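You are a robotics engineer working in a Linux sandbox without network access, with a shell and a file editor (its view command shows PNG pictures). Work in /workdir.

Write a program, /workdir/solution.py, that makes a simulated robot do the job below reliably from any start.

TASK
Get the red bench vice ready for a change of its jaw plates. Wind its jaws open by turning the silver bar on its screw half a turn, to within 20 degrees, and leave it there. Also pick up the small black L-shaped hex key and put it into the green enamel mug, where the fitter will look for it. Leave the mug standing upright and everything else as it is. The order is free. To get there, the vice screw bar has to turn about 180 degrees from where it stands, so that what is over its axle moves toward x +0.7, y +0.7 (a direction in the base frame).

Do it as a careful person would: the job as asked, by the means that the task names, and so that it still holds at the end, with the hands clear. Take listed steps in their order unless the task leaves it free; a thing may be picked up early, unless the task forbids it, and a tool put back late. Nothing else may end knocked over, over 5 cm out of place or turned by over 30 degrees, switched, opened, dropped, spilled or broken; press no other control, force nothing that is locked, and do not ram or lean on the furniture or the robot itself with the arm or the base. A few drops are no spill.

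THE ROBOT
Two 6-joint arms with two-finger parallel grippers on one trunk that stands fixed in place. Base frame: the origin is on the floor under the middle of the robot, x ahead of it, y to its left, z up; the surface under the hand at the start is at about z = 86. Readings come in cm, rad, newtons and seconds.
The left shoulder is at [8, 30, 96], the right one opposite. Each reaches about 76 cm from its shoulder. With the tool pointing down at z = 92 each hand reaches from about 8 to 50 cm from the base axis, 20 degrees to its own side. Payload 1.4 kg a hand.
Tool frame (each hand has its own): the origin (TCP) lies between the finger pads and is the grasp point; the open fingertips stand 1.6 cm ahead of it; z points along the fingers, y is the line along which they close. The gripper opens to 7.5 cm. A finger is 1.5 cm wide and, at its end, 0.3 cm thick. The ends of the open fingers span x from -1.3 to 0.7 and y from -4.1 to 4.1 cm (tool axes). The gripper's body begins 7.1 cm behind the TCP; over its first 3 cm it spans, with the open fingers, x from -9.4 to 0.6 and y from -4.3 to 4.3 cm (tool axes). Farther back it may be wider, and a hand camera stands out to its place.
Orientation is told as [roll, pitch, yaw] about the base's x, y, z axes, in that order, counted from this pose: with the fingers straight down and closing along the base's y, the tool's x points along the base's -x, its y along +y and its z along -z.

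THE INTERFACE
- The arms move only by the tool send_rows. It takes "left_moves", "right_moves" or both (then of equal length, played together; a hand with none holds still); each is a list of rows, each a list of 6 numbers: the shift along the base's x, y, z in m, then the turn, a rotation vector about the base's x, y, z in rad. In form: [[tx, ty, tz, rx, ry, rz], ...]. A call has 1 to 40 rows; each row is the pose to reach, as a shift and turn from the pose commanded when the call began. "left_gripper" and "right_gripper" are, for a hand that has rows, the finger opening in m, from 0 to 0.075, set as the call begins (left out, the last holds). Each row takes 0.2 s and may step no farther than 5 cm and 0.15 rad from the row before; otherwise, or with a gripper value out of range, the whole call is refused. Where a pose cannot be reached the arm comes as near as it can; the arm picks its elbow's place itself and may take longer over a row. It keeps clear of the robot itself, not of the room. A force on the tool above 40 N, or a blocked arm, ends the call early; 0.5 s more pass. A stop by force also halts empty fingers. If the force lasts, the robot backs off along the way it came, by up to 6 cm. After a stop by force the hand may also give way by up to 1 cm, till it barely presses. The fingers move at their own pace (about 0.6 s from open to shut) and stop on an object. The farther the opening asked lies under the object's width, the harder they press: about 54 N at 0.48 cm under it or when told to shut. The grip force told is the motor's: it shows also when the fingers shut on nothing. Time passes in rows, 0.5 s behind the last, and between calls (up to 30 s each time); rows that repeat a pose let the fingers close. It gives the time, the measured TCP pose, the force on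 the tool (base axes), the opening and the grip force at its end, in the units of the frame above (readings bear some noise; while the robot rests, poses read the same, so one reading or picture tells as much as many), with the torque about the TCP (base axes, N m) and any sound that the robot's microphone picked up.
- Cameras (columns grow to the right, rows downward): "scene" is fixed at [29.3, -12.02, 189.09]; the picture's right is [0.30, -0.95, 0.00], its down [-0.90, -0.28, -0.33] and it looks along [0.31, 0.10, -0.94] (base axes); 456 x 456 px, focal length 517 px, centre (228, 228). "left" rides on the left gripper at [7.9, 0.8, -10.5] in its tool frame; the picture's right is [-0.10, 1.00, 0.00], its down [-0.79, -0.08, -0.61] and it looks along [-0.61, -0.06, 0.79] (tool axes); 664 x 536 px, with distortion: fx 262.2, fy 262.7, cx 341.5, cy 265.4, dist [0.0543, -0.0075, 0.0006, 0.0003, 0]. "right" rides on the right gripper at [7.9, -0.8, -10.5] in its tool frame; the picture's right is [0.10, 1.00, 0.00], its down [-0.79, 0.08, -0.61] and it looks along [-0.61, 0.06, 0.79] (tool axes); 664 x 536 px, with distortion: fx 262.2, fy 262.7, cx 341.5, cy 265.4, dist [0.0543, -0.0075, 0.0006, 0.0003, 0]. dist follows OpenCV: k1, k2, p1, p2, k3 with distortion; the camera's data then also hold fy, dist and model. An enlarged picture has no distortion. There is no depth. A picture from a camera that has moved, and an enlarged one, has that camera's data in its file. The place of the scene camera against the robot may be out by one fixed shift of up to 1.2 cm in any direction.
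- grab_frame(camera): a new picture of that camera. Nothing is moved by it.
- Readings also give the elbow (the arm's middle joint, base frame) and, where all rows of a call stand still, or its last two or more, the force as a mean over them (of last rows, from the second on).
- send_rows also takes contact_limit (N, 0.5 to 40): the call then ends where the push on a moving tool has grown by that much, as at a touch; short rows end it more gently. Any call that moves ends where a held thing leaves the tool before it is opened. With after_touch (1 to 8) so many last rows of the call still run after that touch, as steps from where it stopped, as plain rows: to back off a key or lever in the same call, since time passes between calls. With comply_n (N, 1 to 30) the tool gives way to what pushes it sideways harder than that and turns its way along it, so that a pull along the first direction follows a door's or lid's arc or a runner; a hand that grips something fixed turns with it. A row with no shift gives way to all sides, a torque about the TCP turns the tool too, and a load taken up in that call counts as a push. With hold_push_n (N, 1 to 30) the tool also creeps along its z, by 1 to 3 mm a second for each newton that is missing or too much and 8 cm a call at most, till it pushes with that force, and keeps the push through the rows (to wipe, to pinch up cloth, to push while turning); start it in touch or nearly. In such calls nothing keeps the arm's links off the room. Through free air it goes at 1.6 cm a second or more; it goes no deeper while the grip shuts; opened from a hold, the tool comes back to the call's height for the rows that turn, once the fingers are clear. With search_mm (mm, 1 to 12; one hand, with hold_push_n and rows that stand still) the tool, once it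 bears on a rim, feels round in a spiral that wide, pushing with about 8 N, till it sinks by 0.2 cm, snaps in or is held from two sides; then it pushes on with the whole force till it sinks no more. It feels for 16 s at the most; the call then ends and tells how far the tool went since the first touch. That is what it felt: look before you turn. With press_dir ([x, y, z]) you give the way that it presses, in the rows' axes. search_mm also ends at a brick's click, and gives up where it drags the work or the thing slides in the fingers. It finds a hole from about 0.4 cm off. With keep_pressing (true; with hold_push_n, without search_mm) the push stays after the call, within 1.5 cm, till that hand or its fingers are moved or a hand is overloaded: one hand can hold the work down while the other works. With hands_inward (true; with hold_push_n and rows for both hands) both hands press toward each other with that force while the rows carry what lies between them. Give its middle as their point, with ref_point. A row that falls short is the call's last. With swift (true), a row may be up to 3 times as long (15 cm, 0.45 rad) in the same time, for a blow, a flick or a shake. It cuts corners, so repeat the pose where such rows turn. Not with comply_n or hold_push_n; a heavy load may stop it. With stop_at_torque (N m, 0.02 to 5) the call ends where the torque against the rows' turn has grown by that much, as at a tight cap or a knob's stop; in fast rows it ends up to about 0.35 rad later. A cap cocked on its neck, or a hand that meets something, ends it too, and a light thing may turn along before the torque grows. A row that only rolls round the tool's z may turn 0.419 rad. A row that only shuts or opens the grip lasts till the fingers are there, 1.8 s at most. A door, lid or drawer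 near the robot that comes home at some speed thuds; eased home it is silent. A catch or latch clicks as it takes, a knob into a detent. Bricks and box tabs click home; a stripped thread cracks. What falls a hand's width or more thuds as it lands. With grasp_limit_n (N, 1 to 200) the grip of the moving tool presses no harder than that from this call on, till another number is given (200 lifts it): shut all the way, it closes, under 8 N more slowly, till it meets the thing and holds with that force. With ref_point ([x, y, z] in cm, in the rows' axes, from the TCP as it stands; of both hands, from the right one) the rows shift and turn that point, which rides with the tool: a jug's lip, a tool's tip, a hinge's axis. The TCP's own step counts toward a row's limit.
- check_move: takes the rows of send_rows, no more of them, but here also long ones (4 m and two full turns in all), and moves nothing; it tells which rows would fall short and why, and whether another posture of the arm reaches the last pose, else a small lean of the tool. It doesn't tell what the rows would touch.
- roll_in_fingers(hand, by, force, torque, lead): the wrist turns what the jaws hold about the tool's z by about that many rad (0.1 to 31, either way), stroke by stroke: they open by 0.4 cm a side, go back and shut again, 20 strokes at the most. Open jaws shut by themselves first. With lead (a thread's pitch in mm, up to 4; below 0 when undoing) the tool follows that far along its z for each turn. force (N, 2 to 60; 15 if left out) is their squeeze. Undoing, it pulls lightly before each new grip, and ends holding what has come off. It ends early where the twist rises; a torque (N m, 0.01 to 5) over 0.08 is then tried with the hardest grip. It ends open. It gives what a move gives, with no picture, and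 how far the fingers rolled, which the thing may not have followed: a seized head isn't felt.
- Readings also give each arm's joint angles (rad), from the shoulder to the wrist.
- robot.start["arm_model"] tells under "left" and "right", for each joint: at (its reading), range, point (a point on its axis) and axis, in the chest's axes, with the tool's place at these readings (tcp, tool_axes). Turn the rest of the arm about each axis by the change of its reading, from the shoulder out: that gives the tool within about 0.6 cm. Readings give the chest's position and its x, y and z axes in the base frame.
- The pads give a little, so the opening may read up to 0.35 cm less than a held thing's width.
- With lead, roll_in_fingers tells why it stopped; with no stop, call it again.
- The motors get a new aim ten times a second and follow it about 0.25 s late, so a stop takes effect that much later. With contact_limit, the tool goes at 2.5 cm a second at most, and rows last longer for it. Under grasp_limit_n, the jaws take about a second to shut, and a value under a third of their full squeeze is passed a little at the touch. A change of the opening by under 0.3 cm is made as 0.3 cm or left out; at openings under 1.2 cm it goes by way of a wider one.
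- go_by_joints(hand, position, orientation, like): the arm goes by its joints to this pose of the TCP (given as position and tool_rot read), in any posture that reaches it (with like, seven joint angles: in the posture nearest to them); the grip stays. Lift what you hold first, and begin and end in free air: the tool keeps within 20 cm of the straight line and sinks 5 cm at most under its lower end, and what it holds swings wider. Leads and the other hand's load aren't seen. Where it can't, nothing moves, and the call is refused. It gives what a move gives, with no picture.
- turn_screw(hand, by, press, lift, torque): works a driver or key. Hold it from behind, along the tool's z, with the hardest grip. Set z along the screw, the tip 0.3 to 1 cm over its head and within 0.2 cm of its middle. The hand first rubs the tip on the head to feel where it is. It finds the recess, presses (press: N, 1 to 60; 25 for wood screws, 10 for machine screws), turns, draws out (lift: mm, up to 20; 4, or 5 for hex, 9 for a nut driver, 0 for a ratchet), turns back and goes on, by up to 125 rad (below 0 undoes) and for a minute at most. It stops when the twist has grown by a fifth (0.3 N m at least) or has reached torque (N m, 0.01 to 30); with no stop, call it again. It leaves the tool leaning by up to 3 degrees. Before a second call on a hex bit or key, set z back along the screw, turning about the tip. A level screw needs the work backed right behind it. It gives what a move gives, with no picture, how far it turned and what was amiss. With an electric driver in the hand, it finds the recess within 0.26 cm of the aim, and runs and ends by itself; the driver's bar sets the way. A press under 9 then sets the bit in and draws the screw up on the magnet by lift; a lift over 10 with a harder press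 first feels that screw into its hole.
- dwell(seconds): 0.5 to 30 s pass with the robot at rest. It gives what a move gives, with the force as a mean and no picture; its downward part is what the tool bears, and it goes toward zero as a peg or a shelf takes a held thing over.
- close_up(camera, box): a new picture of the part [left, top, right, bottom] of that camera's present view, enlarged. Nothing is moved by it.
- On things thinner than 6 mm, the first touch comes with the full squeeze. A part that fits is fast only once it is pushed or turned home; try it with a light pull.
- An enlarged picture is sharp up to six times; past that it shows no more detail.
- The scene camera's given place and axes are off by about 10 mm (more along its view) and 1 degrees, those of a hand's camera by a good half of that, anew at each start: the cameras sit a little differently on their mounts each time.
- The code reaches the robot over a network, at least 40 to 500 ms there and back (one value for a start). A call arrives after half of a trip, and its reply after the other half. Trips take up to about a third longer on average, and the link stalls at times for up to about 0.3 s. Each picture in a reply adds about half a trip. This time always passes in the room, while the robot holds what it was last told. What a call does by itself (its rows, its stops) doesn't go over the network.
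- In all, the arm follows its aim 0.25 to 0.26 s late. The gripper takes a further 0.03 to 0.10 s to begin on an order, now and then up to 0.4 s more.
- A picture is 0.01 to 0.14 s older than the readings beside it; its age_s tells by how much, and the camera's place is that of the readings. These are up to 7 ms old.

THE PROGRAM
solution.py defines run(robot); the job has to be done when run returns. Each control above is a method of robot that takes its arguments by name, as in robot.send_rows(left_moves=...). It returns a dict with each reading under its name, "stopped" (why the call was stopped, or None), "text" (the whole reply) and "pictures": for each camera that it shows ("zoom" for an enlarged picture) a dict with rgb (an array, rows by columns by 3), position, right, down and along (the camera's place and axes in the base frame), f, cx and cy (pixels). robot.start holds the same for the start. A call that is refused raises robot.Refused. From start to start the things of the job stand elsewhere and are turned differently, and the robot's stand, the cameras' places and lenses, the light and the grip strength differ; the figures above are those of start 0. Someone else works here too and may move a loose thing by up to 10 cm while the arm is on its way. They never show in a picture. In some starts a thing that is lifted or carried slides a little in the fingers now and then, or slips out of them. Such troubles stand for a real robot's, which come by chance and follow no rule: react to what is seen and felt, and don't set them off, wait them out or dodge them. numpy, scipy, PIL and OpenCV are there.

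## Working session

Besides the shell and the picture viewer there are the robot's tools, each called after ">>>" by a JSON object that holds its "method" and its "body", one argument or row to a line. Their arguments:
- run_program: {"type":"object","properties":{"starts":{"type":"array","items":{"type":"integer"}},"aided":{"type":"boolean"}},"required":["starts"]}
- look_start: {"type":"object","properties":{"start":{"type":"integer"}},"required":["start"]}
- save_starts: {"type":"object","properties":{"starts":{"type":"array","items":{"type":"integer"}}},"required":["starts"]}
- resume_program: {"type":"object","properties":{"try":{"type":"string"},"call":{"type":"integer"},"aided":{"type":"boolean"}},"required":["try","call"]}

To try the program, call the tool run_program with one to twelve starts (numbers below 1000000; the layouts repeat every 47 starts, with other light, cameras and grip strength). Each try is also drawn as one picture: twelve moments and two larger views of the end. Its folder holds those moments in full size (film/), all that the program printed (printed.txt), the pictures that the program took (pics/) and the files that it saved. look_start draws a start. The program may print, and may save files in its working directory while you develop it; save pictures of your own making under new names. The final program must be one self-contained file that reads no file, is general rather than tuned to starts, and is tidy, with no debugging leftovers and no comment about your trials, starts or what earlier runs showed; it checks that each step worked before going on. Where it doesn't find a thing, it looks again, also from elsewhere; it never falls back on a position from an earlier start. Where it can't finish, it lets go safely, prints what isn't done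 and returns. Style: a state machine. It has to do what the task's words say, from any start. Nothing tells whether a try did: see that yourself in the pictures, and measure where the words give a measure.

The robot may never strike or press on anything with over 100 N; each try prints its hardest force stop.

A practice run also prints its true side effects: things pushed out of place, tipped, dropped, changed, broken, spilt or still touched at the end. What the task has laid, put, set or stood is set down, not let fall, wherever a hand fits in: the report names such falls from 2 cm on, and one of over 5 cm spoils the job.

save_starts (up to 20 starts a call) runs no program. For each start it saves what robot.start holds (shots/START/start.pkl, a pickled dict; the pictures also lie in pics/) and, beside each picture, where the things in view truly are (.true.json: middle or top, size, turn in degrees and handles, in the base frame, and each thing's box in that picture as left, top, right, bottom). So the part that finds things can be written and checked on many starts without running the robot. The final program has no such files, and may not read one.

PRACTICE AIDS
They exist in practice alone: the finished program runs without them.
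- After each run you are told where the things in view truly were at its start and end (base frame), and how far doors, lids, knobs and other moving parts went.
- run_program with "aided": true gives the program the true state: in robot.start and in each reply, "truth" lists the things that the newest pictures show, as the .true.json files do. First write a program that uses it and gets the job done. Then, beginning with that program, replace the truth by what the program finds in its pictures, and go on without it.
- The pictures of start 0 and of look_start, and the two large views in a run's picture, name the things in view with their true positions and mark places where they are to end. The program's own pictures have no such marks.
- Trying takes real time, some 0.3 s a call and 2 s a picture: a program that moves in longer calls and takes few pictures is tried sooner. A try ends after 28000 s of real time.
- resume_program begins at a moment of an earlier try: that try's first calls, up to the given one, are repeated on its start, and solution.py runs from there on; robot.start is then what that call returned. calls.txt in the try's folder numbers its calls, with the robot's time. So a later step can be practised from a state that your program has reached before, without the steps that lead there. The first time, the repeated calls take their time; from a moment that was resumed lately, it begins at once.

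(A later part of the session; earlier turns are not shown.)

View /tmp/t.png

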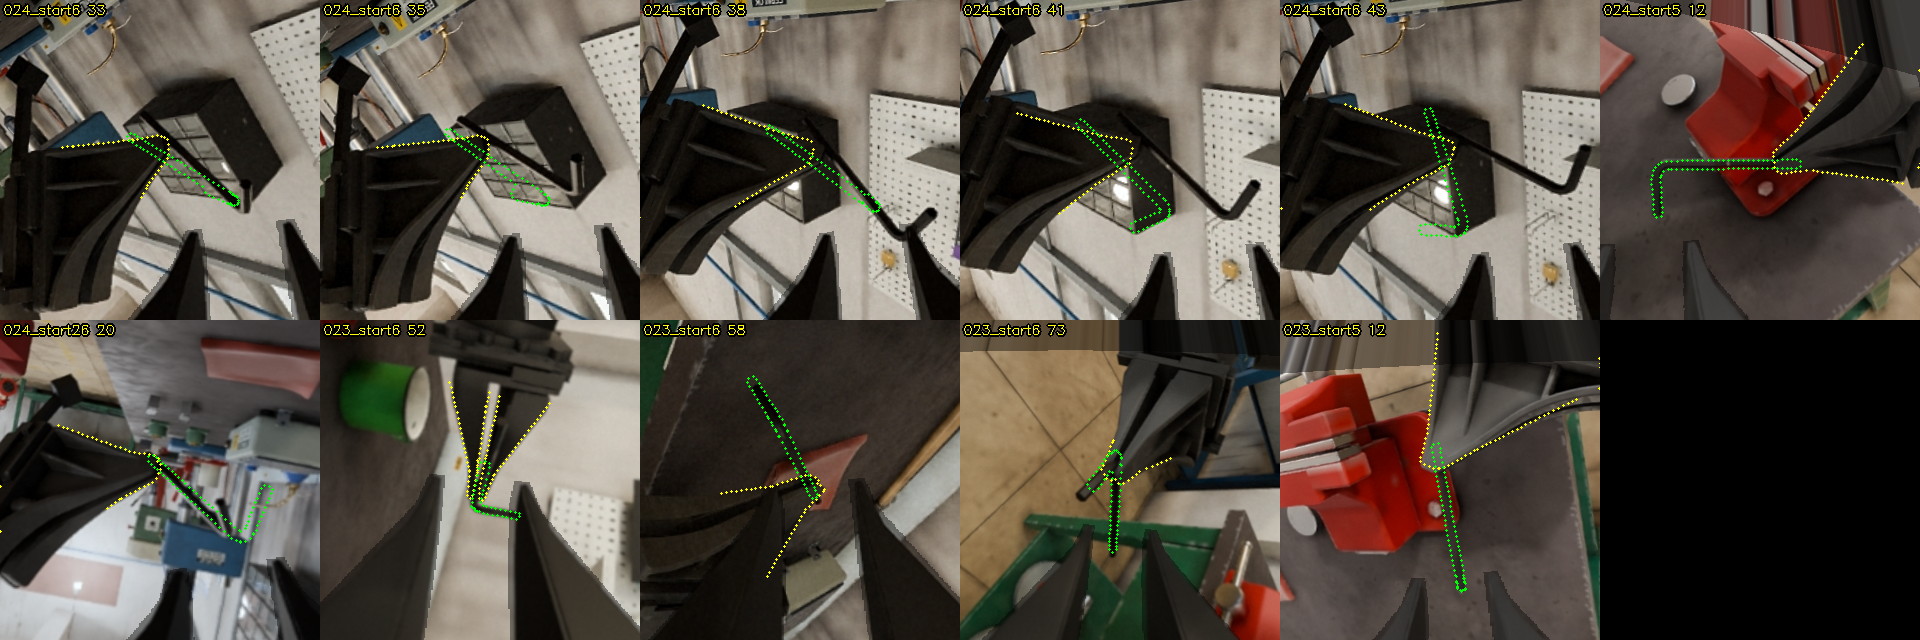

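```bash
cd /workdir && wc -l src/* && cat dev/mk.sh && cat src/j_job.py
```

```text
   93 src/a_head.py
  219 src/b_kin.py
  144 src/c_world.py
   68 src/d_barplan.py
  318 src/e_keyplan.py
  298 src/f_vision.py
   57 src/g_shapes.py
  157 src/h_scene.py
   98 src/i_cameras.py
  466 src/j_job.py
 1918 total
#!/bin/sh
cd /workdir; if [ "$1" = final ]; then cat src/[a-y]_*.py > solution.py; else cat src/[a-y]_*.py dev/dbg.py $1 > solution.py; fi; python3 -c "import solution" && wc -l solution.py; rm -rf __pycache__
# ------------------------------------------------------------------ the job

HALF_TURN, BAR_CLOSE_ENOUGH, BAR_TOLERANCE = np.pi, rad(7), rad(18)
KEY_TRIES, BAR_TRIES, MOST_DRAGS, MOST_HAND_OVERS, MOST_STEPS = 12, 5, 5, 6, 250


class State(Enum):
    PREPARE = auto()
    SURVEY = auto()
    APPROACH_KEY = auto()
    DRAG_KEY = auto()
    GRASP_KEY = auto()
    CARRY_KEY = auto()
    HAND_OVER = auto()
    INSERT_KEY = auto()
    WATCH_BAR = auto()
    PUSH_BAR = auto()
    RECOVER = auto()
    FINISH = auto()
    DONE = auto()


class Job:
    """The state machine. Each state is a method that checks its work and returns the next state."""

    def __init__(self, robot):
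        self.robot = robot
        self.arms = {hand: Arm(robot, hand) for hand in HANDS}
        self.cameras = Cameras(robot, self.arms)
        self.world = World()
        self.registered = False     # whether a hand's camera has tied the scene camera to the arms
        self.arm = None             # the arm at work
        self.way_out = None         # where its tool has to go before it can travel
        self.plan = None            # how that arm grasps or drags the key
        self.held = None            # the key in its tool's frame, while it is carried
        self.put_in = False         # whether the key was last let go of in the mug
        self.stroke = None
        self.bar_start = None
        self.bar_angle = 0.0
        self.key_done = self.bar_done = False
        self.key_tries = self.bar_tries = self.drags = self.hand_overs = 0

    def run(self):
        state = State.PREPARE
        for _ in range(MOST_STEPS):
            state = self.step(state)
            if state is State.DONE:
                return
        self.step(State.FINISH)

    def step(self, state):
        try:
            return getattr(self, state.name.lower())()
        except (Trouble, self.robot.Refused) as trouble:
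            print("%s: %s" % (state.name, trouble))
            if self.key_open:
                self.key_tries += 1
            else:
                self.bar_tries += 1
            return State.RECOVER

    @property
    def key_open(self):
        return not self.key_done and self.key_tries < KEY_TRIES

    # ---- moving

    def load(self, arm):
        return self.held.apply(KEY_POINTS) if self.held is not None and arm is self.arm else None

    def other(self, arm):
        return self.arms[other_hand(arm.hand)]

    def go(self, arm, q, opening=None):
        """Takes the arm to a posture, round the things and the other arm."""
        other = self.other(arm)
        centres, radii = arm_balls(other.hand, other.q, other.opening)
        if self.load(other) is not None:
            centres, radii = np.vstack([centres, other.read.apply(self.load(other))]), np.r_[radii, np.zeros(len(KEY_POINTS))]
        world = replace(self.world, other_arm=(centres, radii))
        if np.abs(q - arm.q).max() > 0.03:
            width = max(arm.opening, opening or 0.0)
            arm.sweep(plan_transfer(world, arm.hand, arm.q, q, width, self.load(arm), 4.0 if self.registered else 7.0), opening)
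        elif opening is not None:
            arm.grip(opening)

    def park(self, arm, outward=0.0):
        self.go(arm, PARKED + np.eye(6)[0] * (outward if arm.hand == "left" else -outward))

    def travel(self, arm, pose, opening=None):
        """Takes the tool to a pose; the other arm makes way."""
        q, other = arm.joints_for(pose), self.other(arm)
        way = arm_balls(arm.hand, np.linspace(arm.q, q, 5), arm.opening)
        for outward in (0.0, 0.4, 0.8):
            balls = arm_balls(other.hand, PARKED + np.eye(6)[0] * (outward if other.hand == "left" else -outward), 0.0)
            if room_between(way, balls).min() > 9:
                break
        if outward > abs(other.q[0]) + 0.1 or np.abs(other.q - PARKED)[1:].max() > 0.1:
            self.park(other, outward)
        self.go(arm, q, opening)

    def work_with(self, hand):
        self.arm = self.arms[hand]
        return self.arm

    # ---- looking with a hand

    def sight(self, arm, target, least=0.42):
        """Fits the target to the hand's picture and learns from that where the tool truly is."""
        name, read = arm.sighted
        far = min(np.linalg.norm(arm.read.p - read.p) / 25 + angle_between(arm.read, read) / 0.7, 1.0)
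        far = far if name == target.name else 1.0
        shift = 0.3 + 0.7 * far if self.registered else 2.0
        prior = Prior(target.pose, Pose(arm.pose.p, np.eye(3)), np.r_[[shift] * 3, [rad(1.2 + 2.3 * far)] * 3])
        view = self.cameras.from_hand(arm)
        middle = (target.points.min(0) + target.points.max(0)) / 2
        half = np.linalg.norm(target.points - middle, axis=1).max() * (1.6 if target.name == "vice" else 1.15)
        density = min(view.focal[0] / np.linalg.norm(middle - view.pose.p) / 1.8, 9.0)
        fit = locate(view, target.shapes, prior, middle, half, density, 3.2 * shift)
        if fit.quality[0] < least:
            raise Trouble("the %s is not where it was seen before" % target.name)
        correction = target.pose @ fit.pose.inverse() if fit.score > 0.35 else ORIGIN
        arm.correct(correction @ arm.pose)
        arm.sighted = (target.name, arm.read)
        return replace(view, pose=correction @ view.pose)

    def sight_again(self, arm, target):
        """Sights the target if it is in view, unless the camera is too low to make it out."""
        rise = unit(arm.pose.apply(CAMERA_PLACE[None])[0] - target.points.mean(0))[2]
        if self.cameras.shows(arm, target.points) > 0.75 and (rise > target.least_rise):
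            self.sight(arm, target, 0.2)

    def close_in(self, arm, target, plan):
        """Brings the fingers most of the way to the plan's pose, steering by the target."""
        self.way_out = plan.tool.shifted(plan.away)
        for part in (0.6, 0.25):
            self.sight_again(arm, target)
            arm.slide(plan.tool.shifted(part * plan.away), 0.7)
        self.sight_again(arm, target)

    def adjust_key(self, view):
        """Corrects the key's place against the things about it, from a hand's picture."""
        key = self.world.key
        middle = key.p + key.R @ KEY_MIDDLE
        prior = Prior(key, Pose(middle, np.eye(3)), np.r_[0.3, 0.3, 0.03, rad([1, 1, 2])])
        fit = locate(view, [KEY], prior, middle, 7, min(view.focal[0] / np.linalg.norm(middle - view.pose.p) / 1.8, 9.0), 0.7)
        if fit.quality[0] > 0.55:
            self.world.key = fit.pose

    def look_at(self, arm, target, goal, opening=None):
        """Sights the target from near the goal and moves the map to suit; returns the view and how far it moved."""
        width = arm.opening if opening is None else opening
        camera = self.cameras.in_tool(arm.hand, width)
        margin = 2.0 if self.registered else 5.5
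        pose = plan_view(self.world, target.screen, camera, arm.hand, goal, target.points, width, margin, self.load(arm))
        self.travel(arm, pose, opening)
        view = self.sight(arm, target)
        by = -arm.shift * (1, 1, 0)
        arm.shift += by
        self.world.shift(by)
        self.cameras.scene_shift += by
        self.registered = True
        return replace(view, pose=view.pose.shifted(by)), np.linalg.norm(by)

    # ---- looking over the bench

    def lookouts(self):
        """Ways to get pictures of the bench, the easiest first; each takes a point and a half width."""
        for outward in (0.0, 0.6):
            for arm in sorted(self.arms.values(), key=lambda arm: arm is self.arm):
                self.park(arm, outward)
            yield self.cameras.from_above
        for (reach, inward), arm in product(((30, 0.5), (40, 0.7), (40, 0.1), (30, 1.1)), self.arms.values()):
            heading = turn(2, -inward if arm.hand == "left" else inward)
            pose = Pose(ARM_AXIS[arm.hand], heading) @ Pose(np.array([reach + 14.0, 0.0, 17.0]), turn(1, rad(125)))
            self.travel(arm, pose)
            view = self.cameras.from_hand(arm)
            yield lambda point=None, half=None: view
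            self.park(arm)

    def map_bench(self, look):
        """Finds the vice, the mug and what else stands there; False unless both are found."""
        world, view = self.world, look()
        if world.vice is None:
            fit = find_vice(view)
            if fit is None:
                return False
            close = look(fit.pose.p + 8 * fit.pose.R[:, 0], 17)
            world.vice = scan(close, [VICE, BAR, HUB], [fit.pose], 12, 6, 1.0, 1)[0].pose
        fit = find_mug(bench_top(view, world, mug=False))
        if fit is None:
            return False
        close = look(fit.pose.p + 5 * UP, 11)
        world.mug = scan(close, [MUG_BODY, MUG_RIM], [fit.pose], 7, 8, 1.0, 1)[0].pose.p
        world.handle = find_handle(close, world.mug)
        view = bench_top(view, world)
        fit = find_disc(view, world)
        world.disc = None if fit is None else fit.pose.p
        world.clutter = find_clutter(view, world)
        return True

    def map_key(self, look, least):
        """Searches the bench for the key, starting at the disc; False unless it is found."""
        world, fits = self.world, []
        spots = [(spot, 19) for spot in world.vice.apply(np.stack(grid([18, 42], [-19, 5, -43], [-BAR_HEIGHT]), -1))]
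        if world.disc is not None:
            spots = [(world.disc, 10), (world.disc, 20)] + spots
            disc = best_of(scan(look(world.disc, 10), [DISC], [Pose(world.disc, np.eye(3))], 4, 9, 0.8, 1), 0.5)
            world.disc = world.disc if disc is None else disc.pose.p
        for spot, half in spots:
            fit = find_key(bench_top(look(spot, half), world), world, spot, half - 5)
            if fit is not None and fit.score > 0.33 and half > 10:
                middle = fit.pose.p + fit.pose.R @ KEY_MIDDLE
                fit = find_key(bench_top(look(middle, 9), world), world, middle, 2)
            fits += [fit] if fit is not None else []
            if best_of(fits, 0.68) is not None:
                break
        fit = best_of(fits, least)
        world.key = fit and fit.pose
        return fit is not None

    # ---- the key in the hand

    def check_hold(self):
        if self.arm.opening < 0.15:
            self.held = None
            raise Trouble("the key is not in the fingers")

    def measure_hold(self, view=None):
        """Sees how the key lies in the fingers, by their own camera or in a given view; returns how far its ends moved."""
        arm, before = self.arm, self.held.apply(KEY_POINTS)
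        if view is None:
            view = replace(self.cameras.in_tool(arm.hand, arm.opening), rgb=self.cameras.picture(arm))
        else:
            view = without_gripper(replace(view, pose=arm.pose.inverse() @ view.pose), arm.opening)
        self.check_hold()
        prior = Prior(self.held, self.plan.pinch, np.r_[0.6, 0.08, 0.3, rad([15, 18, 2])])
        fit = locate(view, [KEY], prior, before.mean(0), 8, 8, 0.4, 400)
        if fit.quality[0] > 0.55 and fit.share[0] > 0.45:
            self.held = fit.pose
        return np.linalg.norm(self.held.apply(KEY_POINTS) - before, axis=1).max()

    def placing(self):
        """How the key goes into the mug, or None if it had better be passed to the other hand."""
        placing = plan_placing(self.world, self.arm.hand, self.held)
        if placing is None or placing.cost < 1.5 * HAND_OVER_COST or self.hand_overs >= MOST_HAND_OVERS:
            return placing
        return placing if placing.cost < plan_hand_over(self.world, self.arm.hand, self.held)[2] else None

    def lay_down(self):
        """Lays the key on the bench."""
        arm = self.arm
        goal = plan_laying(self.world, arm.hand, self.held)
        self.travel(arm, goal.shifted(4 * UP))
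        self.way_out = goal.shifted(4 * UP)
        arm.slide(goal, 0.7)
        arm.grip(GRIP_OPENING)
        self.held = None

    def back_out(self, arm):
        way_out, self.way_out = self.way_out, None
        if way_out is not None:
            arm.slide(way_out)

    # ---- the states

    def prepare(self):
        for arm in self.arms.values():
            arm.slide(arm.pose.shifted(UP * max(99 - arm.pose.p[2], 0)), 3.0)
            for heading in (0.0, -0.4, 0.4):
                self.go(arm, LOOKING_AHEAD + np.eye(6)[0] * heading, 7.5)
                if self.cameras.calibrate(arm):
                    break
            self.park(arm)
        return State.SURVEY

    def survey(self):
        for look in self.lookouts():
            if not self.map_bench(look):
                continue
            if self.held is not None:
                return State.CARRY_KEY
            signs = int(self.put_in) + (key_in_mug(look(self.world.mug + 5 * UP, 11), self.world.mug) > 0.55)
            if signs < 2 and self.map_key(look, 0.62 if signs else 0.52):
                return State.APPROACH_KEY
            if signs:
                self.key_done = True
                return State.WATCH_BAR
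        self.key_tries += KEY_TRIES // 2
        raise Trouble("the vice, the mug or the key is nowhere to be seen")

    def approach_key(self):
        may_drag, registered = self.drags < MOST_DRAGS, self.registered
        plan = plan_for_key(self.world, HANDS, may_drag)
        if plan is None:
            self.key_tries += 3
            raise Trouble("the key is out of reach")
        arm = self.work_with(plan.hand)
        view, moved = self.look_at(arm, key_target(self.world), plan.tool.shifted(plan.away), plan.opening)
        self.adjust_key(view)
        self.plan = plan_for_key(self.world, HANDS, may_drag)
        if moved > 1.5 or not registered or self.plan is None or self.plan.hand != arm.hand:
            return State.APPROACH_KEY
        self.travel(arm, self.plan.tool.shifted(self.plan.away), self.plan.opening)
        return State.DRAG_KEY if isinstance(self.plan, Drag) else State.GRASP_KEY

    def drag_key(self):
        arm, path = self.arm, self.plan.path
        self.drags += 1
        self.close_in(arm, key_target(self.world), self.plan)
        arm.touch_down(path[0])
        try:
            arm.follow([path[i].shifted(-1.8 * UP) for i in range(len(path.p))], pressing=True)
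        finally:
            self.way_out = arm.pose.shifted(self.plan.away)
        self.back_out(arm)
        return State.SURVEY

    def grasp_key(self):
        arm, grasp = self.arm, self.plan
        self.close_in(arm, key_target(self.world), grasp)
        if grasp.bite < 0.5:
            arm.touch_down(grasp.tool)
        else:
            arm.reach(grasp.tool, 0.3, 0.5)
        arm.grip(0.0)
        self.held, self.put_in = grasp.held, False
        self.check_hold()
        arm.slide(grasp.tool.shifted(2.5 * UP), 0.8)
        self.way_out = self.way_out.shifted(1.5 * UP)
        self.back_out(arm)
        self.measure_hold()
        return State.CARRY_KEY

    def carry_key(self):
        placing = self.placing()
        if placing is None:
            return State.HAND_OVER
        _, moved = self.look_at(self.arm, mug_target(self.world), placing.above)
        return State.CARRY_KEY if max(moved, self.measure_hold()) > 2.0 else State.INSERT_KEY

    def hand_over(self):
        giver, taker = self.arm, self.other(self.arm)
        offer, grasp, _ = plan_hand_over(self.world, giver.hand, self.held)
        if offer is None or self.hand_overs >= MOST_HAND_OVERS:
            self.lay_down()
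            raise Trouble("the key does not get to the mug from this hold")
        self.travel(giver, offer)
        if self.measure_hold() > 1.0:
            return State.CARRY_KEY
        self.hand_overs += 1
        self.go(taker, taker.joints_for(giver.pose @ grasp.tool.shifted(grasp.away)), grasp.opening)
        try:
            self.measure_hold(self.sight(taker, giver_target(giver, self.held)))
            tool = giver.pose @ self.held @ grasp.held.inverse()
            grasp = replace(grasp, tool=tool, away=giver.pose.R @ grasp.away)
            self.close_in(taker, giver_target(giver, self.held), grasp)
            taker.reach(grasp.tool, 0.3, 0.5)
            taker.grip(0.0)
            if not 0.15 < taker.opening < 0.8:
                raise Trouble("the other hand missed the key")
        except Trouble:
            taker.grip(grasp.opening)
            self.back_out(taker)
            raise
        self.arm, self.plan, self.held = taker, grasp, grasp.held
        giver.grip(GRIP_OPENING)
        giver.slide(giver.pose.shifted(-GIVER_RETREAT * giver.pose.R[:, 2]), 0.7)
        self.back_out(taker)
        self.park(giver)
        self.measure_hold()
        return State.CARRY_KEY

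    def insert_key(self):
        arm, placing = self.arm, self.placing()
        if placing is None:
            return State.HAND_OVER
        self.travel(arm, placing.above)
        self.way_out = placing.above
        self.sight_again(arm, mug_target(self.world))
        arm.reach(placing.above, 0.3)
        if self.measure_hold() > 1.0:
            return State.INSERT_KEY
        arm.reach(placing.tool, 0.6, 1.0)
        self.check_hold()
        arm.grip(RELEASE_OPENING)
        self.held, self.put_in = None, True
        self.back_out(arm)
        return State.SURVEY

    def watch_bar(self):
        if self.stroke is None:
            self.stroke = plan_stroke(self.world, self.bar_angle, self.bar_angle + HALF_TURN)
        arm, stroke, registered = self.work_with(self.stroke.hand), self.stroke, self.registered
        goal = pushing_poses(self.world.vice, stroke.R, stroke.first, PUSH_GAP, STAND_OFF)
        view, moved = self.look_at(arm, vice_target(self.world), goal, 0.0)
        self.bar_angle = find_bar(view, self.world.vice, self.bar_angle)
        if self.bar_start is None:
            self.bar_start = self.bar_angle
        rest = self.bar_start + HALF_TURN - self.bar_angle
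        self.bar_done = abs(rest) < BAR_TOLERANCE
        if rest < BAR_CLOSE_ENOUGH:
            return State.FINISH
        self.stroke = plan_stroke(self.world, self.bar_angle, self.bar_start + HALF_TURN, arm.hand)
        return State.PUSH_BAR if self.stroke.hand == arm.hand and registered and moved < 2 else State.WATCH_BAR

    def push_bar(self):
        arm, stroke, vice = self.arm, self.stroke, self.world.vice
        outside = pushing_poses(vice, stroke.R, stroke.first, PUSH_GAP, STAND_OFF)
        self.travel(arm, outside, 0.0)
        self.sight_again(arm, vice_target(self.world))
        arm.reach(outside, 0.3)
        angles = np.arange(stroke.first - rad(20), stroke.last + rad(45), rad(1))
        arc = pushing_poses(vice, stroke.R, angles)
        self.way_out, self.bar_done = outside, False
        arm.reach(pushing_poses(vice, stroke.R, stroke.first, PUSH_GAP), 0.3)
        aim = reached = stroke.first
        try:
            for _ in range(5):
                way = np.linspace(aim, min(aim + stroke.last - reached, angles[-1]), int((stroke.last - reached) / rad(6)) + 2)
                poses, aim = pushing_poses(vice, stroke.R, way), way[-1]
                arm.follow([poses[i] for i in range(len(way))], pressing=True)
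                reached = angles[np.linalg.norm(arc.p - arm.pose.p, axis=1).argmin()]
                if reached > stroke.last - rad(2):
                    break
        finally:
            reached = angles[np.linalg.norm(arc.p - arm.pose.p, axis=1).argmin()]
            self.bar_angle += reached - stroke.first
            self.way_out = pushing_poses(vice, stroke.R, reached, PUSH_GAP, STAND_OFF)
            self.stroke = replace(stroke, first=reached)
        arm.slide(pushing_poses(vice, stroke.R, reached, 1.0))
        self.back_out(arm)
        if reached < stroke.first + (stroke.last - stroke.first) / 3:
            raise Trouble("the bar did not follow the fingers")
        return State.WATCH_BAR

    def recover(self):
        self.back_out(self.arm)
        if self.held is not None:
            self.check_hold()
        if self.key_open:
            return State.SURVEY
        if self.bar_tries >= BAR_TRIES or self.world.vice is None:
            return State.FINISH
        if self.held is not None:
            self.lay_down()
            return State.RECOVER
        return State.WATCH_BAR

    def finish(self):
        try:
            for arm in self.arms.values():
                self.park(arm)
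        except (Trouble, self.robot.Refused) as trouble:
            print("The arms are not parked: %s." % trouble)
        if not self.key_done:
            print("Not done: the hex key is not in the mug.")
        if not self.bar_done:
            print("Not done: the bar is not seen at half a turn.")
        if self.key_done and self.bar_done:
            print("Done: the key is in the mug and the bar has turned %.0f degrees." % np.degrees(self.bar_angle - self.bar_start))
        return State.DONE


def run(robot):
    Job(robot).run()
```

```bash
cd /workdir && cat src/e_keyplan.py
```

```text
# ------------------------------------------------------------------ planning for the key

KEY_POINTS = np.array([(-x, 0, 0) for x in np.linspace(KEY_LONG, 0.6, 7)]
                      + [(0, y, 0) for y in np.linspace(0.6, KEY_SHORT, 3)])
# Where the key may be gripped: the point, the leg's direction there, and what that costs.
GRIPS = [((-7.9, 0, 0), (1, 0, 0), 0.1), ((-6.5, 0, 0), (1, 0, 0), 0.0), ((-4.6, 0, 0), (1, 0, 0), 0.0),
         ((-3.2, 0, 0), (1, 0, 0), 0.3), ((-1.9, 0, 0), (1, 0, 0), 0.8), ((0, 2.1, 0), (0, -1, 0), 1.5)]
GRIP_OPENING, RELEASE_OPENING, FULL_BITE = 2.2, 1.6, 0.8
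# How far askew, in degrees, and how wide open the fingers may come: as a rule, and if nothing else will do.
USUAL_WAYS = [(0, GRIP_OPENING), (8, GRIP_OPENING), (-8, GRIP_OPENING), (0, 1.5)]
LAST_WAYS = [(skew, opening) for skew in (16, -16, 26, -26) for opening in (3.0, 2.2)]
HAND_OVER_COST, GIVER_RETREAT, TAKER_APPROACH, TAKING_OPENING, TAKING_BITE = 4.0, 4.0, 6.0, 3.0, 1.6


@dataclass
class Grasp:
    hand: str
    tool: Pose
    away: np.ndarray    # the way from which the fingers come
    opening: float
    held: Pose          # the key in the tool's frame, once the fingers have shut
    bite: float         # how far the fingertips reach past the key's axis
    cost: float


def pinch_of(held):
    """The gripped point of the held key in the tool's frame, with x along that leg and y across the fingers."""
    x, y, _ = held.local(np.array([0.0, 0.0, 0.6]))
    point, leg = ((x, 0, 0), held.R[:, 0]) if abs(held.R[1, 0]) < 0.2 and abs(y) < -x else ((0, y, 0), held.R[:, 1])
    return Pose(held.p + held.R @ point, np.stack([leg, (0, 1, 0), np.cross(leg, (0, 1, 0))], -1))


def tip_corners(opening):
    return np.array([(x, side * (opening / 2 + y), TIP_Z - back) for side in (-1, 1)
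                     for back, y in ((0, 0), (0, TIP_THICK), (1, 0.4), (2, 0.5), (3.2, 0.95), (4.5, 1.45))
                     for x in (TIP_HALF, -TIP_HALF - FINGER_SLANT * back)])


def lies_flat(key):
    return key.apply(KEY_POINTS)[:, 2].max() < BENCH_Z + 2 * KEY_RADIUS


def tips_about(key, grip, tilts, leans):
    """Tool poses with the fingertips on both sides of a leg, tilted about it and leaning along it.

    Also returns the way in which each of them has to go on to bite.
    """
    point, leg = key.p + key.R @ grip[0], key.R @ grip[1]
    tilt, lean, side = grid(rad(tilts), rad(leans), [-1, 1])
    level = unit(np.cross(UP, leg))
    y = np.outer(np.cos(tilt), level) + np.outer(np.sin(tilt), np.cross(leg, level))
    down = np.cross(y, leg)
    z = np.cos(lean)[:, None] * down + np.outer(np.sin(lean), leg)
    y = y * side[:, None]
    return Pose(point - TIP_Z * z - down * (TIP_HALF * np.abs(np.sin(lean)))[:, None], np.stack([np.cross(y, z), y, z], -1)), down


def grasps_at(world, key, grip, opening, hand):
    """The reachable ways to take the lying key at one of its grips."""
    tips, down = tips_about(key, grip, [0] if lies_flat(key) else np.arange(-60, 61, 10), np.arange(-67.5, 68, 7.5))
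    away = 3 * UP - 2 * tips.R[:, :, 2]
    slack = np.minimum(inverse(hand, tips.shifted(0.5 * down))[1], inverse(hand, tips.shifted(away))[1])
    tips, down, away, slack = (values[slack > 0.05] for values in (tips, down, away, slack))
    if len(slack) == 0:
        return []
    depths, corners = np.arange(0.05, FULL_BITE + 0.01, 0.05), np.vstack([tip_corners(opening), tip_corners(0.5)])
    points = tips.shifted(down * depths[:, None, None]).apply(corners)
    free = np.minimum(world.bench_distance(points), world.disc_distance(points)).min(-1) > -0.01
    bite = 0.05 * np.cumprod(free, axis=0).sum(0)
    tool, fingers = tips.shifted(down * bite[:, None]), finger_balls(opening)
    room = np.minimum((world.distance(tool.apply(fingers[:, :3]), bench=False, disc=False) - fingers[:, 3]).min(-1) + 0.7,
                      world.clearance(hand, inverse(hand, tool)[0], opening, fingers=False))
    tilt, lean = np.abs(np.arcsin(tool.R[:, 2, 1])), np.abs(np.arcsin(tool.R[:, :, 2] @ key.R @ grip[1]))
    eye = tool.apply(CAMERA_PLACE[None])[:, 0, 2] - key.p[2]
    cost = (grip[2] + 2 * tilt + 0.5 * lean + 2 * (FULL_BITE - bite) + 5 * np.maximum(0.2 - slack, 0)
            + 0.7 * np.maximum(2.5 - room, 0) + 0.2 * np.clip(2 - eye, 0, 5))
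    return [Grasp(hand, tool[i], away[i], opening, tool[i].inverse() @ key, bite[i], cost[i])
            for i in np.flatnonzero((room > 1.0) & (bite > 0.17))]


def grasps_of(world, hands, ways):
    """The ways to take the key, the surest first. Fingers that close askew swing it round into line."""
    grasps = []
    for grip, (skew, opening), hand in product(GRIPS, ways, hands):
        point = world.key.p + world.key.R @ grip[0]
        key = Pose(point, turn(2, rad(skew))) @ world.key.shifted(-point)
        cost = grip[2] + 0.1 * abs(skew) + 2 * max(GRIP_OPENING - opening, 0)
        if skew == 0 or world.distance(key.apply(KEY_POINTS) + 0.5 * UP).min() > 0.4:
            grasps += grasps_at(world, key, (*grip[:2], cost), opening, hand)
    return sorted(grasps, key=lambda grasp: grasp.cost)


@dataclass
class Placing:
    tool: Pose
    lift: float     # how far the key's lowest point stays over the mug's floor
    cost: float

    @property
    def above(self):
        """The tool's pose in which the key hangs clear over the rim."""
        return self.tool.shifted(UP * (MUG_HEIGHT + 1.5 - self.lift))


def plan_placing(world, hand, held):
    """How the held key is set deepest and safest into the mug, if at all."""
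    toward = world.mug - ARM_AXIS[hand]
    if np.linalg.norm(toward[:2]) > MUG_REACH:
        return None
    pitch, swing, roll = grid(rad(np.arange(80, 181, 5)), rad(np.arange(-45, 46, 15)), rad(np.arange(-110, 111, 10)))
    R = turn(2, np.arctan2(toward[1], toward[0])) @ turn(1, pitch) @ turn(0, swing) @ turn(2, roll)
    R = R[np.abs((R @ held.R[:, 0])[:, 2]) > np.cos(rad(55))]
    points = held.apply(KEY_POINTS) @ np.swapaxes(R, 1, 2)
    height = points[..., 2] - points[..., 2].min(1, keepdims=True)
    best = None
    for lift in np.arange(0.4, 4.0, 0.5):
        if best is not None and best.cost < lift:
            break
        inside = (height + lift + MUG_FLOOR + KEY_RADIUS < MUG_HEIGHT + 0.5)[..., None]
        middle = (np.where(inside, points, np.inf).min(1) + np.where(inside, points, -np.inf).max(1)) / 2
        play = MUG_INNER - KEY_RADIUS - (np.linalg.norm((points - middle[:, None])[..., :2], axis=-1) * inside[..., 0]).max(1)
        middle[:, 2] = points[..., 2].min(1) - lift - MUG_FLOOR - KEY_RADIUS
        tool = Pose(world.mug - middle, R)
        q, slack = inverse(hand, tool)
        slack = np.minimum(slack, inverse(hand, Placing(tool, lift, 0.0).above)[1])
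        ok = np.flatnonzero((slack > 0.04) & (play > 0.6))
        room = np.minimum(world.clearance(hand, q[ok], RELEASE_OPENING, fingers=False) - 0.7,
                          world.clearance(hand, q[ok], RELEASE_OPENING))
        cost = (lift + 1.5 * np.maximum(2.0 - play[ok], 0) + 5 * np.maximum(0.15 - slack[ok], 0)
                + 2 * np.maximum(1.2 - room, 0))[room > 0.2]
        if len(cost) and (best is None or cost.min() < best.cost):
            best = Placing(tool[ok[room > 0.2][cost.argmin()]], lift, cost.min())
    return best


def room_between(first, second):
    """The least distance between two sets of balls, each given as centres and radii."""
    return (np.linalg.norm(first[0][..., :, None, :] - second[0][..., None, :, :], axis=-1)
            - first[1][:, None] - second[1]).min((-1, -2))


def takings(giver, held):
    """The ways for the other hand to grip the held key clear of the giver's hand, in the giver's tool frame."""
    hand, grasps = other_hand(giver), []
    theirs = np.vstack([hand_balls(giver, 0.5), finger_balls(0.5), finger_balls(GRIP_OPENING)])
    mine = np.vstack([hand_balls(hand, TAKING_OPENING), finger_balls(TAKING_OPENING), finger_balls(0.5)])
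    for grip in GRIPS:
        tips, down = tips_about(ORIGIN, grip, np.arange(0, 360, 30), np.arange(-45, 46, 15))
        tool = held @ tips.shifted(TAKING_BITE * down)
        other_leg = held.apply(KEY_POINTS[-2:] if grip[1][0] else KEY_POINTS[:-4])
        room = np.minimum(room_between((tool.apply(mine[:, :3]), mine[:, 3]), (theirs[:, :3], theirs[:, 3])),
                          room_between((tool.apply(mine[:, :3]), mine[:, 3]), (other_leg, np.zeros(1))) + 0.5)
        tool, room = tool[room > 1.2], room[room > 1.2]
        away = -TAKER_APPROACH * tool.R[:, :, 2]
        parted = room_between((tool.shifted(away + GIVER_RETREAT * UP).apply(mine[:, :3]), mine[:, 3]), (theirs[:, :3], theirs[:, 3]))
        cost = (0.5 * np.abs(tool.R[:, :, 2] @ held.R @ grip[1]) + 0.7 * np.maximum(3.0 - room, 0)
                + 0.5 * np.abs(tool.R[:, 2, 2] + 0.5))
        grasps += [Grasp(hand, tool[i], away[i], TAKING_OPENING, tool[i].inverse() @ held, TAKING_BITE, cost[i])
                   for i in np.flatnonzero(parted > 4)]
    return sorted(grasps, key=lambda grasp: grasp.cost)


class Routes:
    """What it costs to get the key from a grasp into the mug, with up to so many hand-overs."""

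    def __init__(self, world):
        self.world, self.known = world, {}

    def cost(self, grasp, passes):
        kind = (grasp.hand, passes, *np.round(grasp.held.local(pinch_of(grasp.held).p)), *np.round(grasp.held.R[:, 0], 1))
            if passes == 0:
                placing = plan_placing(self.world, grasp.hand, grasp.held)
                self.known[kind] = np.inf if placing is None else placing.cost
            else:
                onward = self.best(takings(grasp.hand, grasp.held), passes - 1)[1]
                self.known[kind] = min(self.cost(grasp, 0), HAND_OVER_COST + onward)
        return self.known[kind]

    def best(self, grasps, passes):
        """Of grasps that are sorted by their own cost, the one that costs least in all, and that cost."""
        best, least = None, np.inf
        for grasp in takewhile(lambda grasp: grasp.cost < least, grasps):
            if grasp.cost + self.cost(grasp, passes) < least:
                best, least = grasp, grasp.cost + self.cost(grasp, passes)
        return best, least


def plan_pick(world, hands, ways):
    """The grasp from which the key gets into the mug best, if there is any."""
    routes, grasps = Routes(world), grasps_of(world, hands, ways)
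    for passes in range(4):
        best, cost = routes.best(grasps, passes)
        if cost < (passes + 2) * HAND_OVER_COST:
            break
    return best


@dataclass
class Drag:
    """The shut fingertips bear on the key and pull it over the bench."""
    hand: str
    path: Pose      # the tool's poses
    cost: float
    away = 3 * UP
    opening = 0.0

    @property
    def tool(self):
        return self.path[0]


def room_to_drag(world, hand, q):
    """How much more room there is about the arm than a drag needs."""
    return np.min([world.clearance(hand, q, 0.0, fingers=False) - 0.8, world.clearance(hand, q, 0.0, bench=False) - 0.7,
                   world.clearance(hand, q, 0.0, fingers=False, bench=False) - 2.0], 0)


def presses_on(world, hand):
    """Tool poses that slant over a leg of the key and rest on it, the level way each one points, and its cost."""
    corners = tip_corners(0.0)
    corners = corners[corners[:, 2] == TIP_Z]
    for spot, leg in (((-7.3, 0, 0), 0), ((-4.3, 0, 0), 0), ((-1.5, 0, 0), 0), ((0, 2.0, 0), 1)):
        point = world.key.p + world.key.R @ spot
        if point[2] > BENCH_Z + 0.9:
            continue
        toward = point - ARM_AXIS[hand]
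        heading, pitch, roll = grid(np.arctan2(toward[1], toward[0]) + rad(np.arange(-45, 46, 15)),
                                    rad(np.arange(105, 136, 5)), rad([0, 60, -60, 90, -90]))
        R, ahead = turn(2, heading) @ turn(1, pitch) @ turn(2, roll), turn(2, heading)[..., 0]
        tips = corners @ np.swapaxes(R, 1, 2)
        weight = np.exp(-10 * tips[..., 2:])
        tool = Pose(point + 0.4 * ahead - (tips * weight).sum(1) / weight.sum(1), R)
        q, slack = inverse(hand, tool)
        slack = np.minimum(slack, inverse(hand, tool.shifted(3 * UP))[1])
        room, along = room_to_drag(world, hand, q), np.abs(ahead @ world.key.R[:, leg])
        cost = along + 0.5 * np.cos(roll) + 0.5 * leg + 5 * np.maximum(0.15 - slack, 0) + 0.5 * np.maximum(1.2 - room, 0)
        ok = np.flatnonzero((slack > 0.03) & (room > 0) & (along < 0.7))
        for angle in np.unique(heading[ok]):
            i = min(ok[heading[ok] == angle], key=lambda i: cost[i])
            yield tool[i], ahead[i], cost[i]


def plan_drag(world, hands):
    """The best pull toward a place where the key can be gripped, if there is any."""
    presses = sorted(((hand, *press) for hand in hands for press in presses_on(world, hand)), key=lambda press: press[3])
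    middle, t = world.key.p + world.key.R @ KEY_MIDDLE, np.linspace(0, 1, 9)
    best = None
    for length, heading, angle in product((3.0, 5.5, 8.0), rad(np.arange(0, 360, 20)), rad([0, 20, -20, 40, -40])):
        motion = Pose(middle + np.outer(length * t, turn(2, heading)[:, 0]), turn(2, angle * t)) @ ORIGIN.shifted(-middle)
        points = (motion @ world.key).apply(KEY_POINTS) + 0.5 * UP
        room = np.minimum(world.distance(points + 0.5 * UP).min(1) - 0.3, world.inside_bench(points).min(1) - 2)
        if (room < np.minimum(0.85, room[0] - 0.1 + t)).any():
            continue
        for hand, tool, ahead, cost in presses:
            path = motion @ tool
            back = unit(np.diff(path.apply(TIP_Z * UP[None])[:, 0], axis=0)[0]) @ -ahead
            q, slack = inverse(hand, path)
            if back > 0.6 and slack.min() > 0.03 and room_to_drag(world, hand, q).min() > 0:
                after = replace(world, key=motion[-1] @ world.key)
                grasps = grasps_of(after, HANDS, USUAL_WAYS[:1])
                far = min(np.linalg.norm((motion[-1].apply(middle[None])[0] - axis)[:2]) for axis in ARM_AXIS.values())
                cost += 0.05 * length + abs(angle) + 2 * (1 - back)
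                cost += grasps[0].cost + 2 / np.sqrt(len(grasps)) if grasps else 0.3 * far
                if best is None or cost < best.cost:
                    best = Drag(hand, path, cost)
                break
    return best


def plan_for_key(world, hands, may_drag):
    """A usual grasp on the key, else a pull on it, else a grasp askew."""
    return (plan_pick(world, hands, USUAL_WAYS) or (may_drag and plan_drag(world, hands))
            or plan_pick(world, hands, LAST_WAYS))


def plan_hand_over(world, giver, held):
    """Where the giver's tool holds out the key, low over the bench if it can; how the other hand takes it; the cost."""
    q, offers = postures_within(giver, (28, -24, 93), (68, 24, 111))
    room = np.minimum(world.clearance(giver, q, GRIP_OPENING, load=held.apply(KEY_POINTS)),
                      20 * inverse(giver, offers.shifted(-GIVER_RETREAT * offers.R[:, :, 2]))[1])
    price = (0.08 * (offers.p[:, 2] - 93) + 0.15 * np.clip(7 - world.inside_bench(offers.p), 0, 10)
             + 0.5 * np.maximum(4 - room, 0))
    q, offers, price = (values[room > 2.5] for values in (q, offers, price))
    routes, grasps, best, least = Routes(world), takings(giver, held), None, np.inf
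    for passes in range(3):
        for grasp in sorted(grasps, key=lambda grasp: grasp.cost + routes.cost(grasp, passes)):
            onward = HAND_OVER_COST + grasp.cost + routes.cost(grasp, passes)
            if onward >= least:
                break
            tool = offers @ grasp.tool
            q_taker, slack = inverse(grasp.hand, tool)
            farther = tool.shifted(2 * unit(tool.p - ARM_AXIS[grasp.hand]))
            slack = np.min([slack] + [inverse(grasp.hand, pose)[1] for pose in (farther, offers @ grasp.tool.shifted(grasp.away))], 0)
            ok = np.flatnonzero(slack > 0.14)
            centres, radii = arm_balls(grasp.hand, q_taker[ok], TAKING_OPENING)
            room = np.minimum(world.clearance(grasp.hand, q_taker[ok], TAKING_OPENING),
                              room_between((centres[:, -4:], radii[-4:]), arm_balls(giver, q[ok], GRIP_OPENING)) - 2)
            cost = np.where(room > 2.5, onward + price[ok] + 0.5 * np.maximum(4 - room, 0) + 3 * np.maximum(0.3 - slack[ok], 0), np.inf)
            if len(ok) and cost.min() < least:
                best, least = (offers[ok[cost.argmin()]], grasp), cost.min()
        if best is not None:
            return (*best, least)
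    return None, None, np.inf


def plan_laying(world, hand, held):
    """The tool's pose in which the held key lies on a free part of the bench, as flat as may be."""
    _, tool = postures_within(hand, (20, -70, BENCH_Z), (85, 70, BENCH_Z + 12))
    height = tool.apply(np.vstack([held.apply(KEY_POINTS), tip_corners(GRIP_OPENING)]))[..., 2]
    tool = tool.shifted(np.outer(BENCH_Z + 0.5 - height.min(1), UP))
    points = (tool @ held).apply(KEY_POINTS)
    q, slack = inverse(hand, tool)
    ok = np.flatnonzero((slack > 0.1) & (world.inside_bench(points).min(1) > 4) & (world.distance(points + 2 * UP).min(1) > 2)
                        & (world.clearance(hand, q, GRIP_OPENING, fingers=False) > 1.5))
    if len(ok) == 0:
        raise Trouble("there is no place to lay the key down")
    return tool[ok[points[ok, :, 2].max(1).argmin()]]
```

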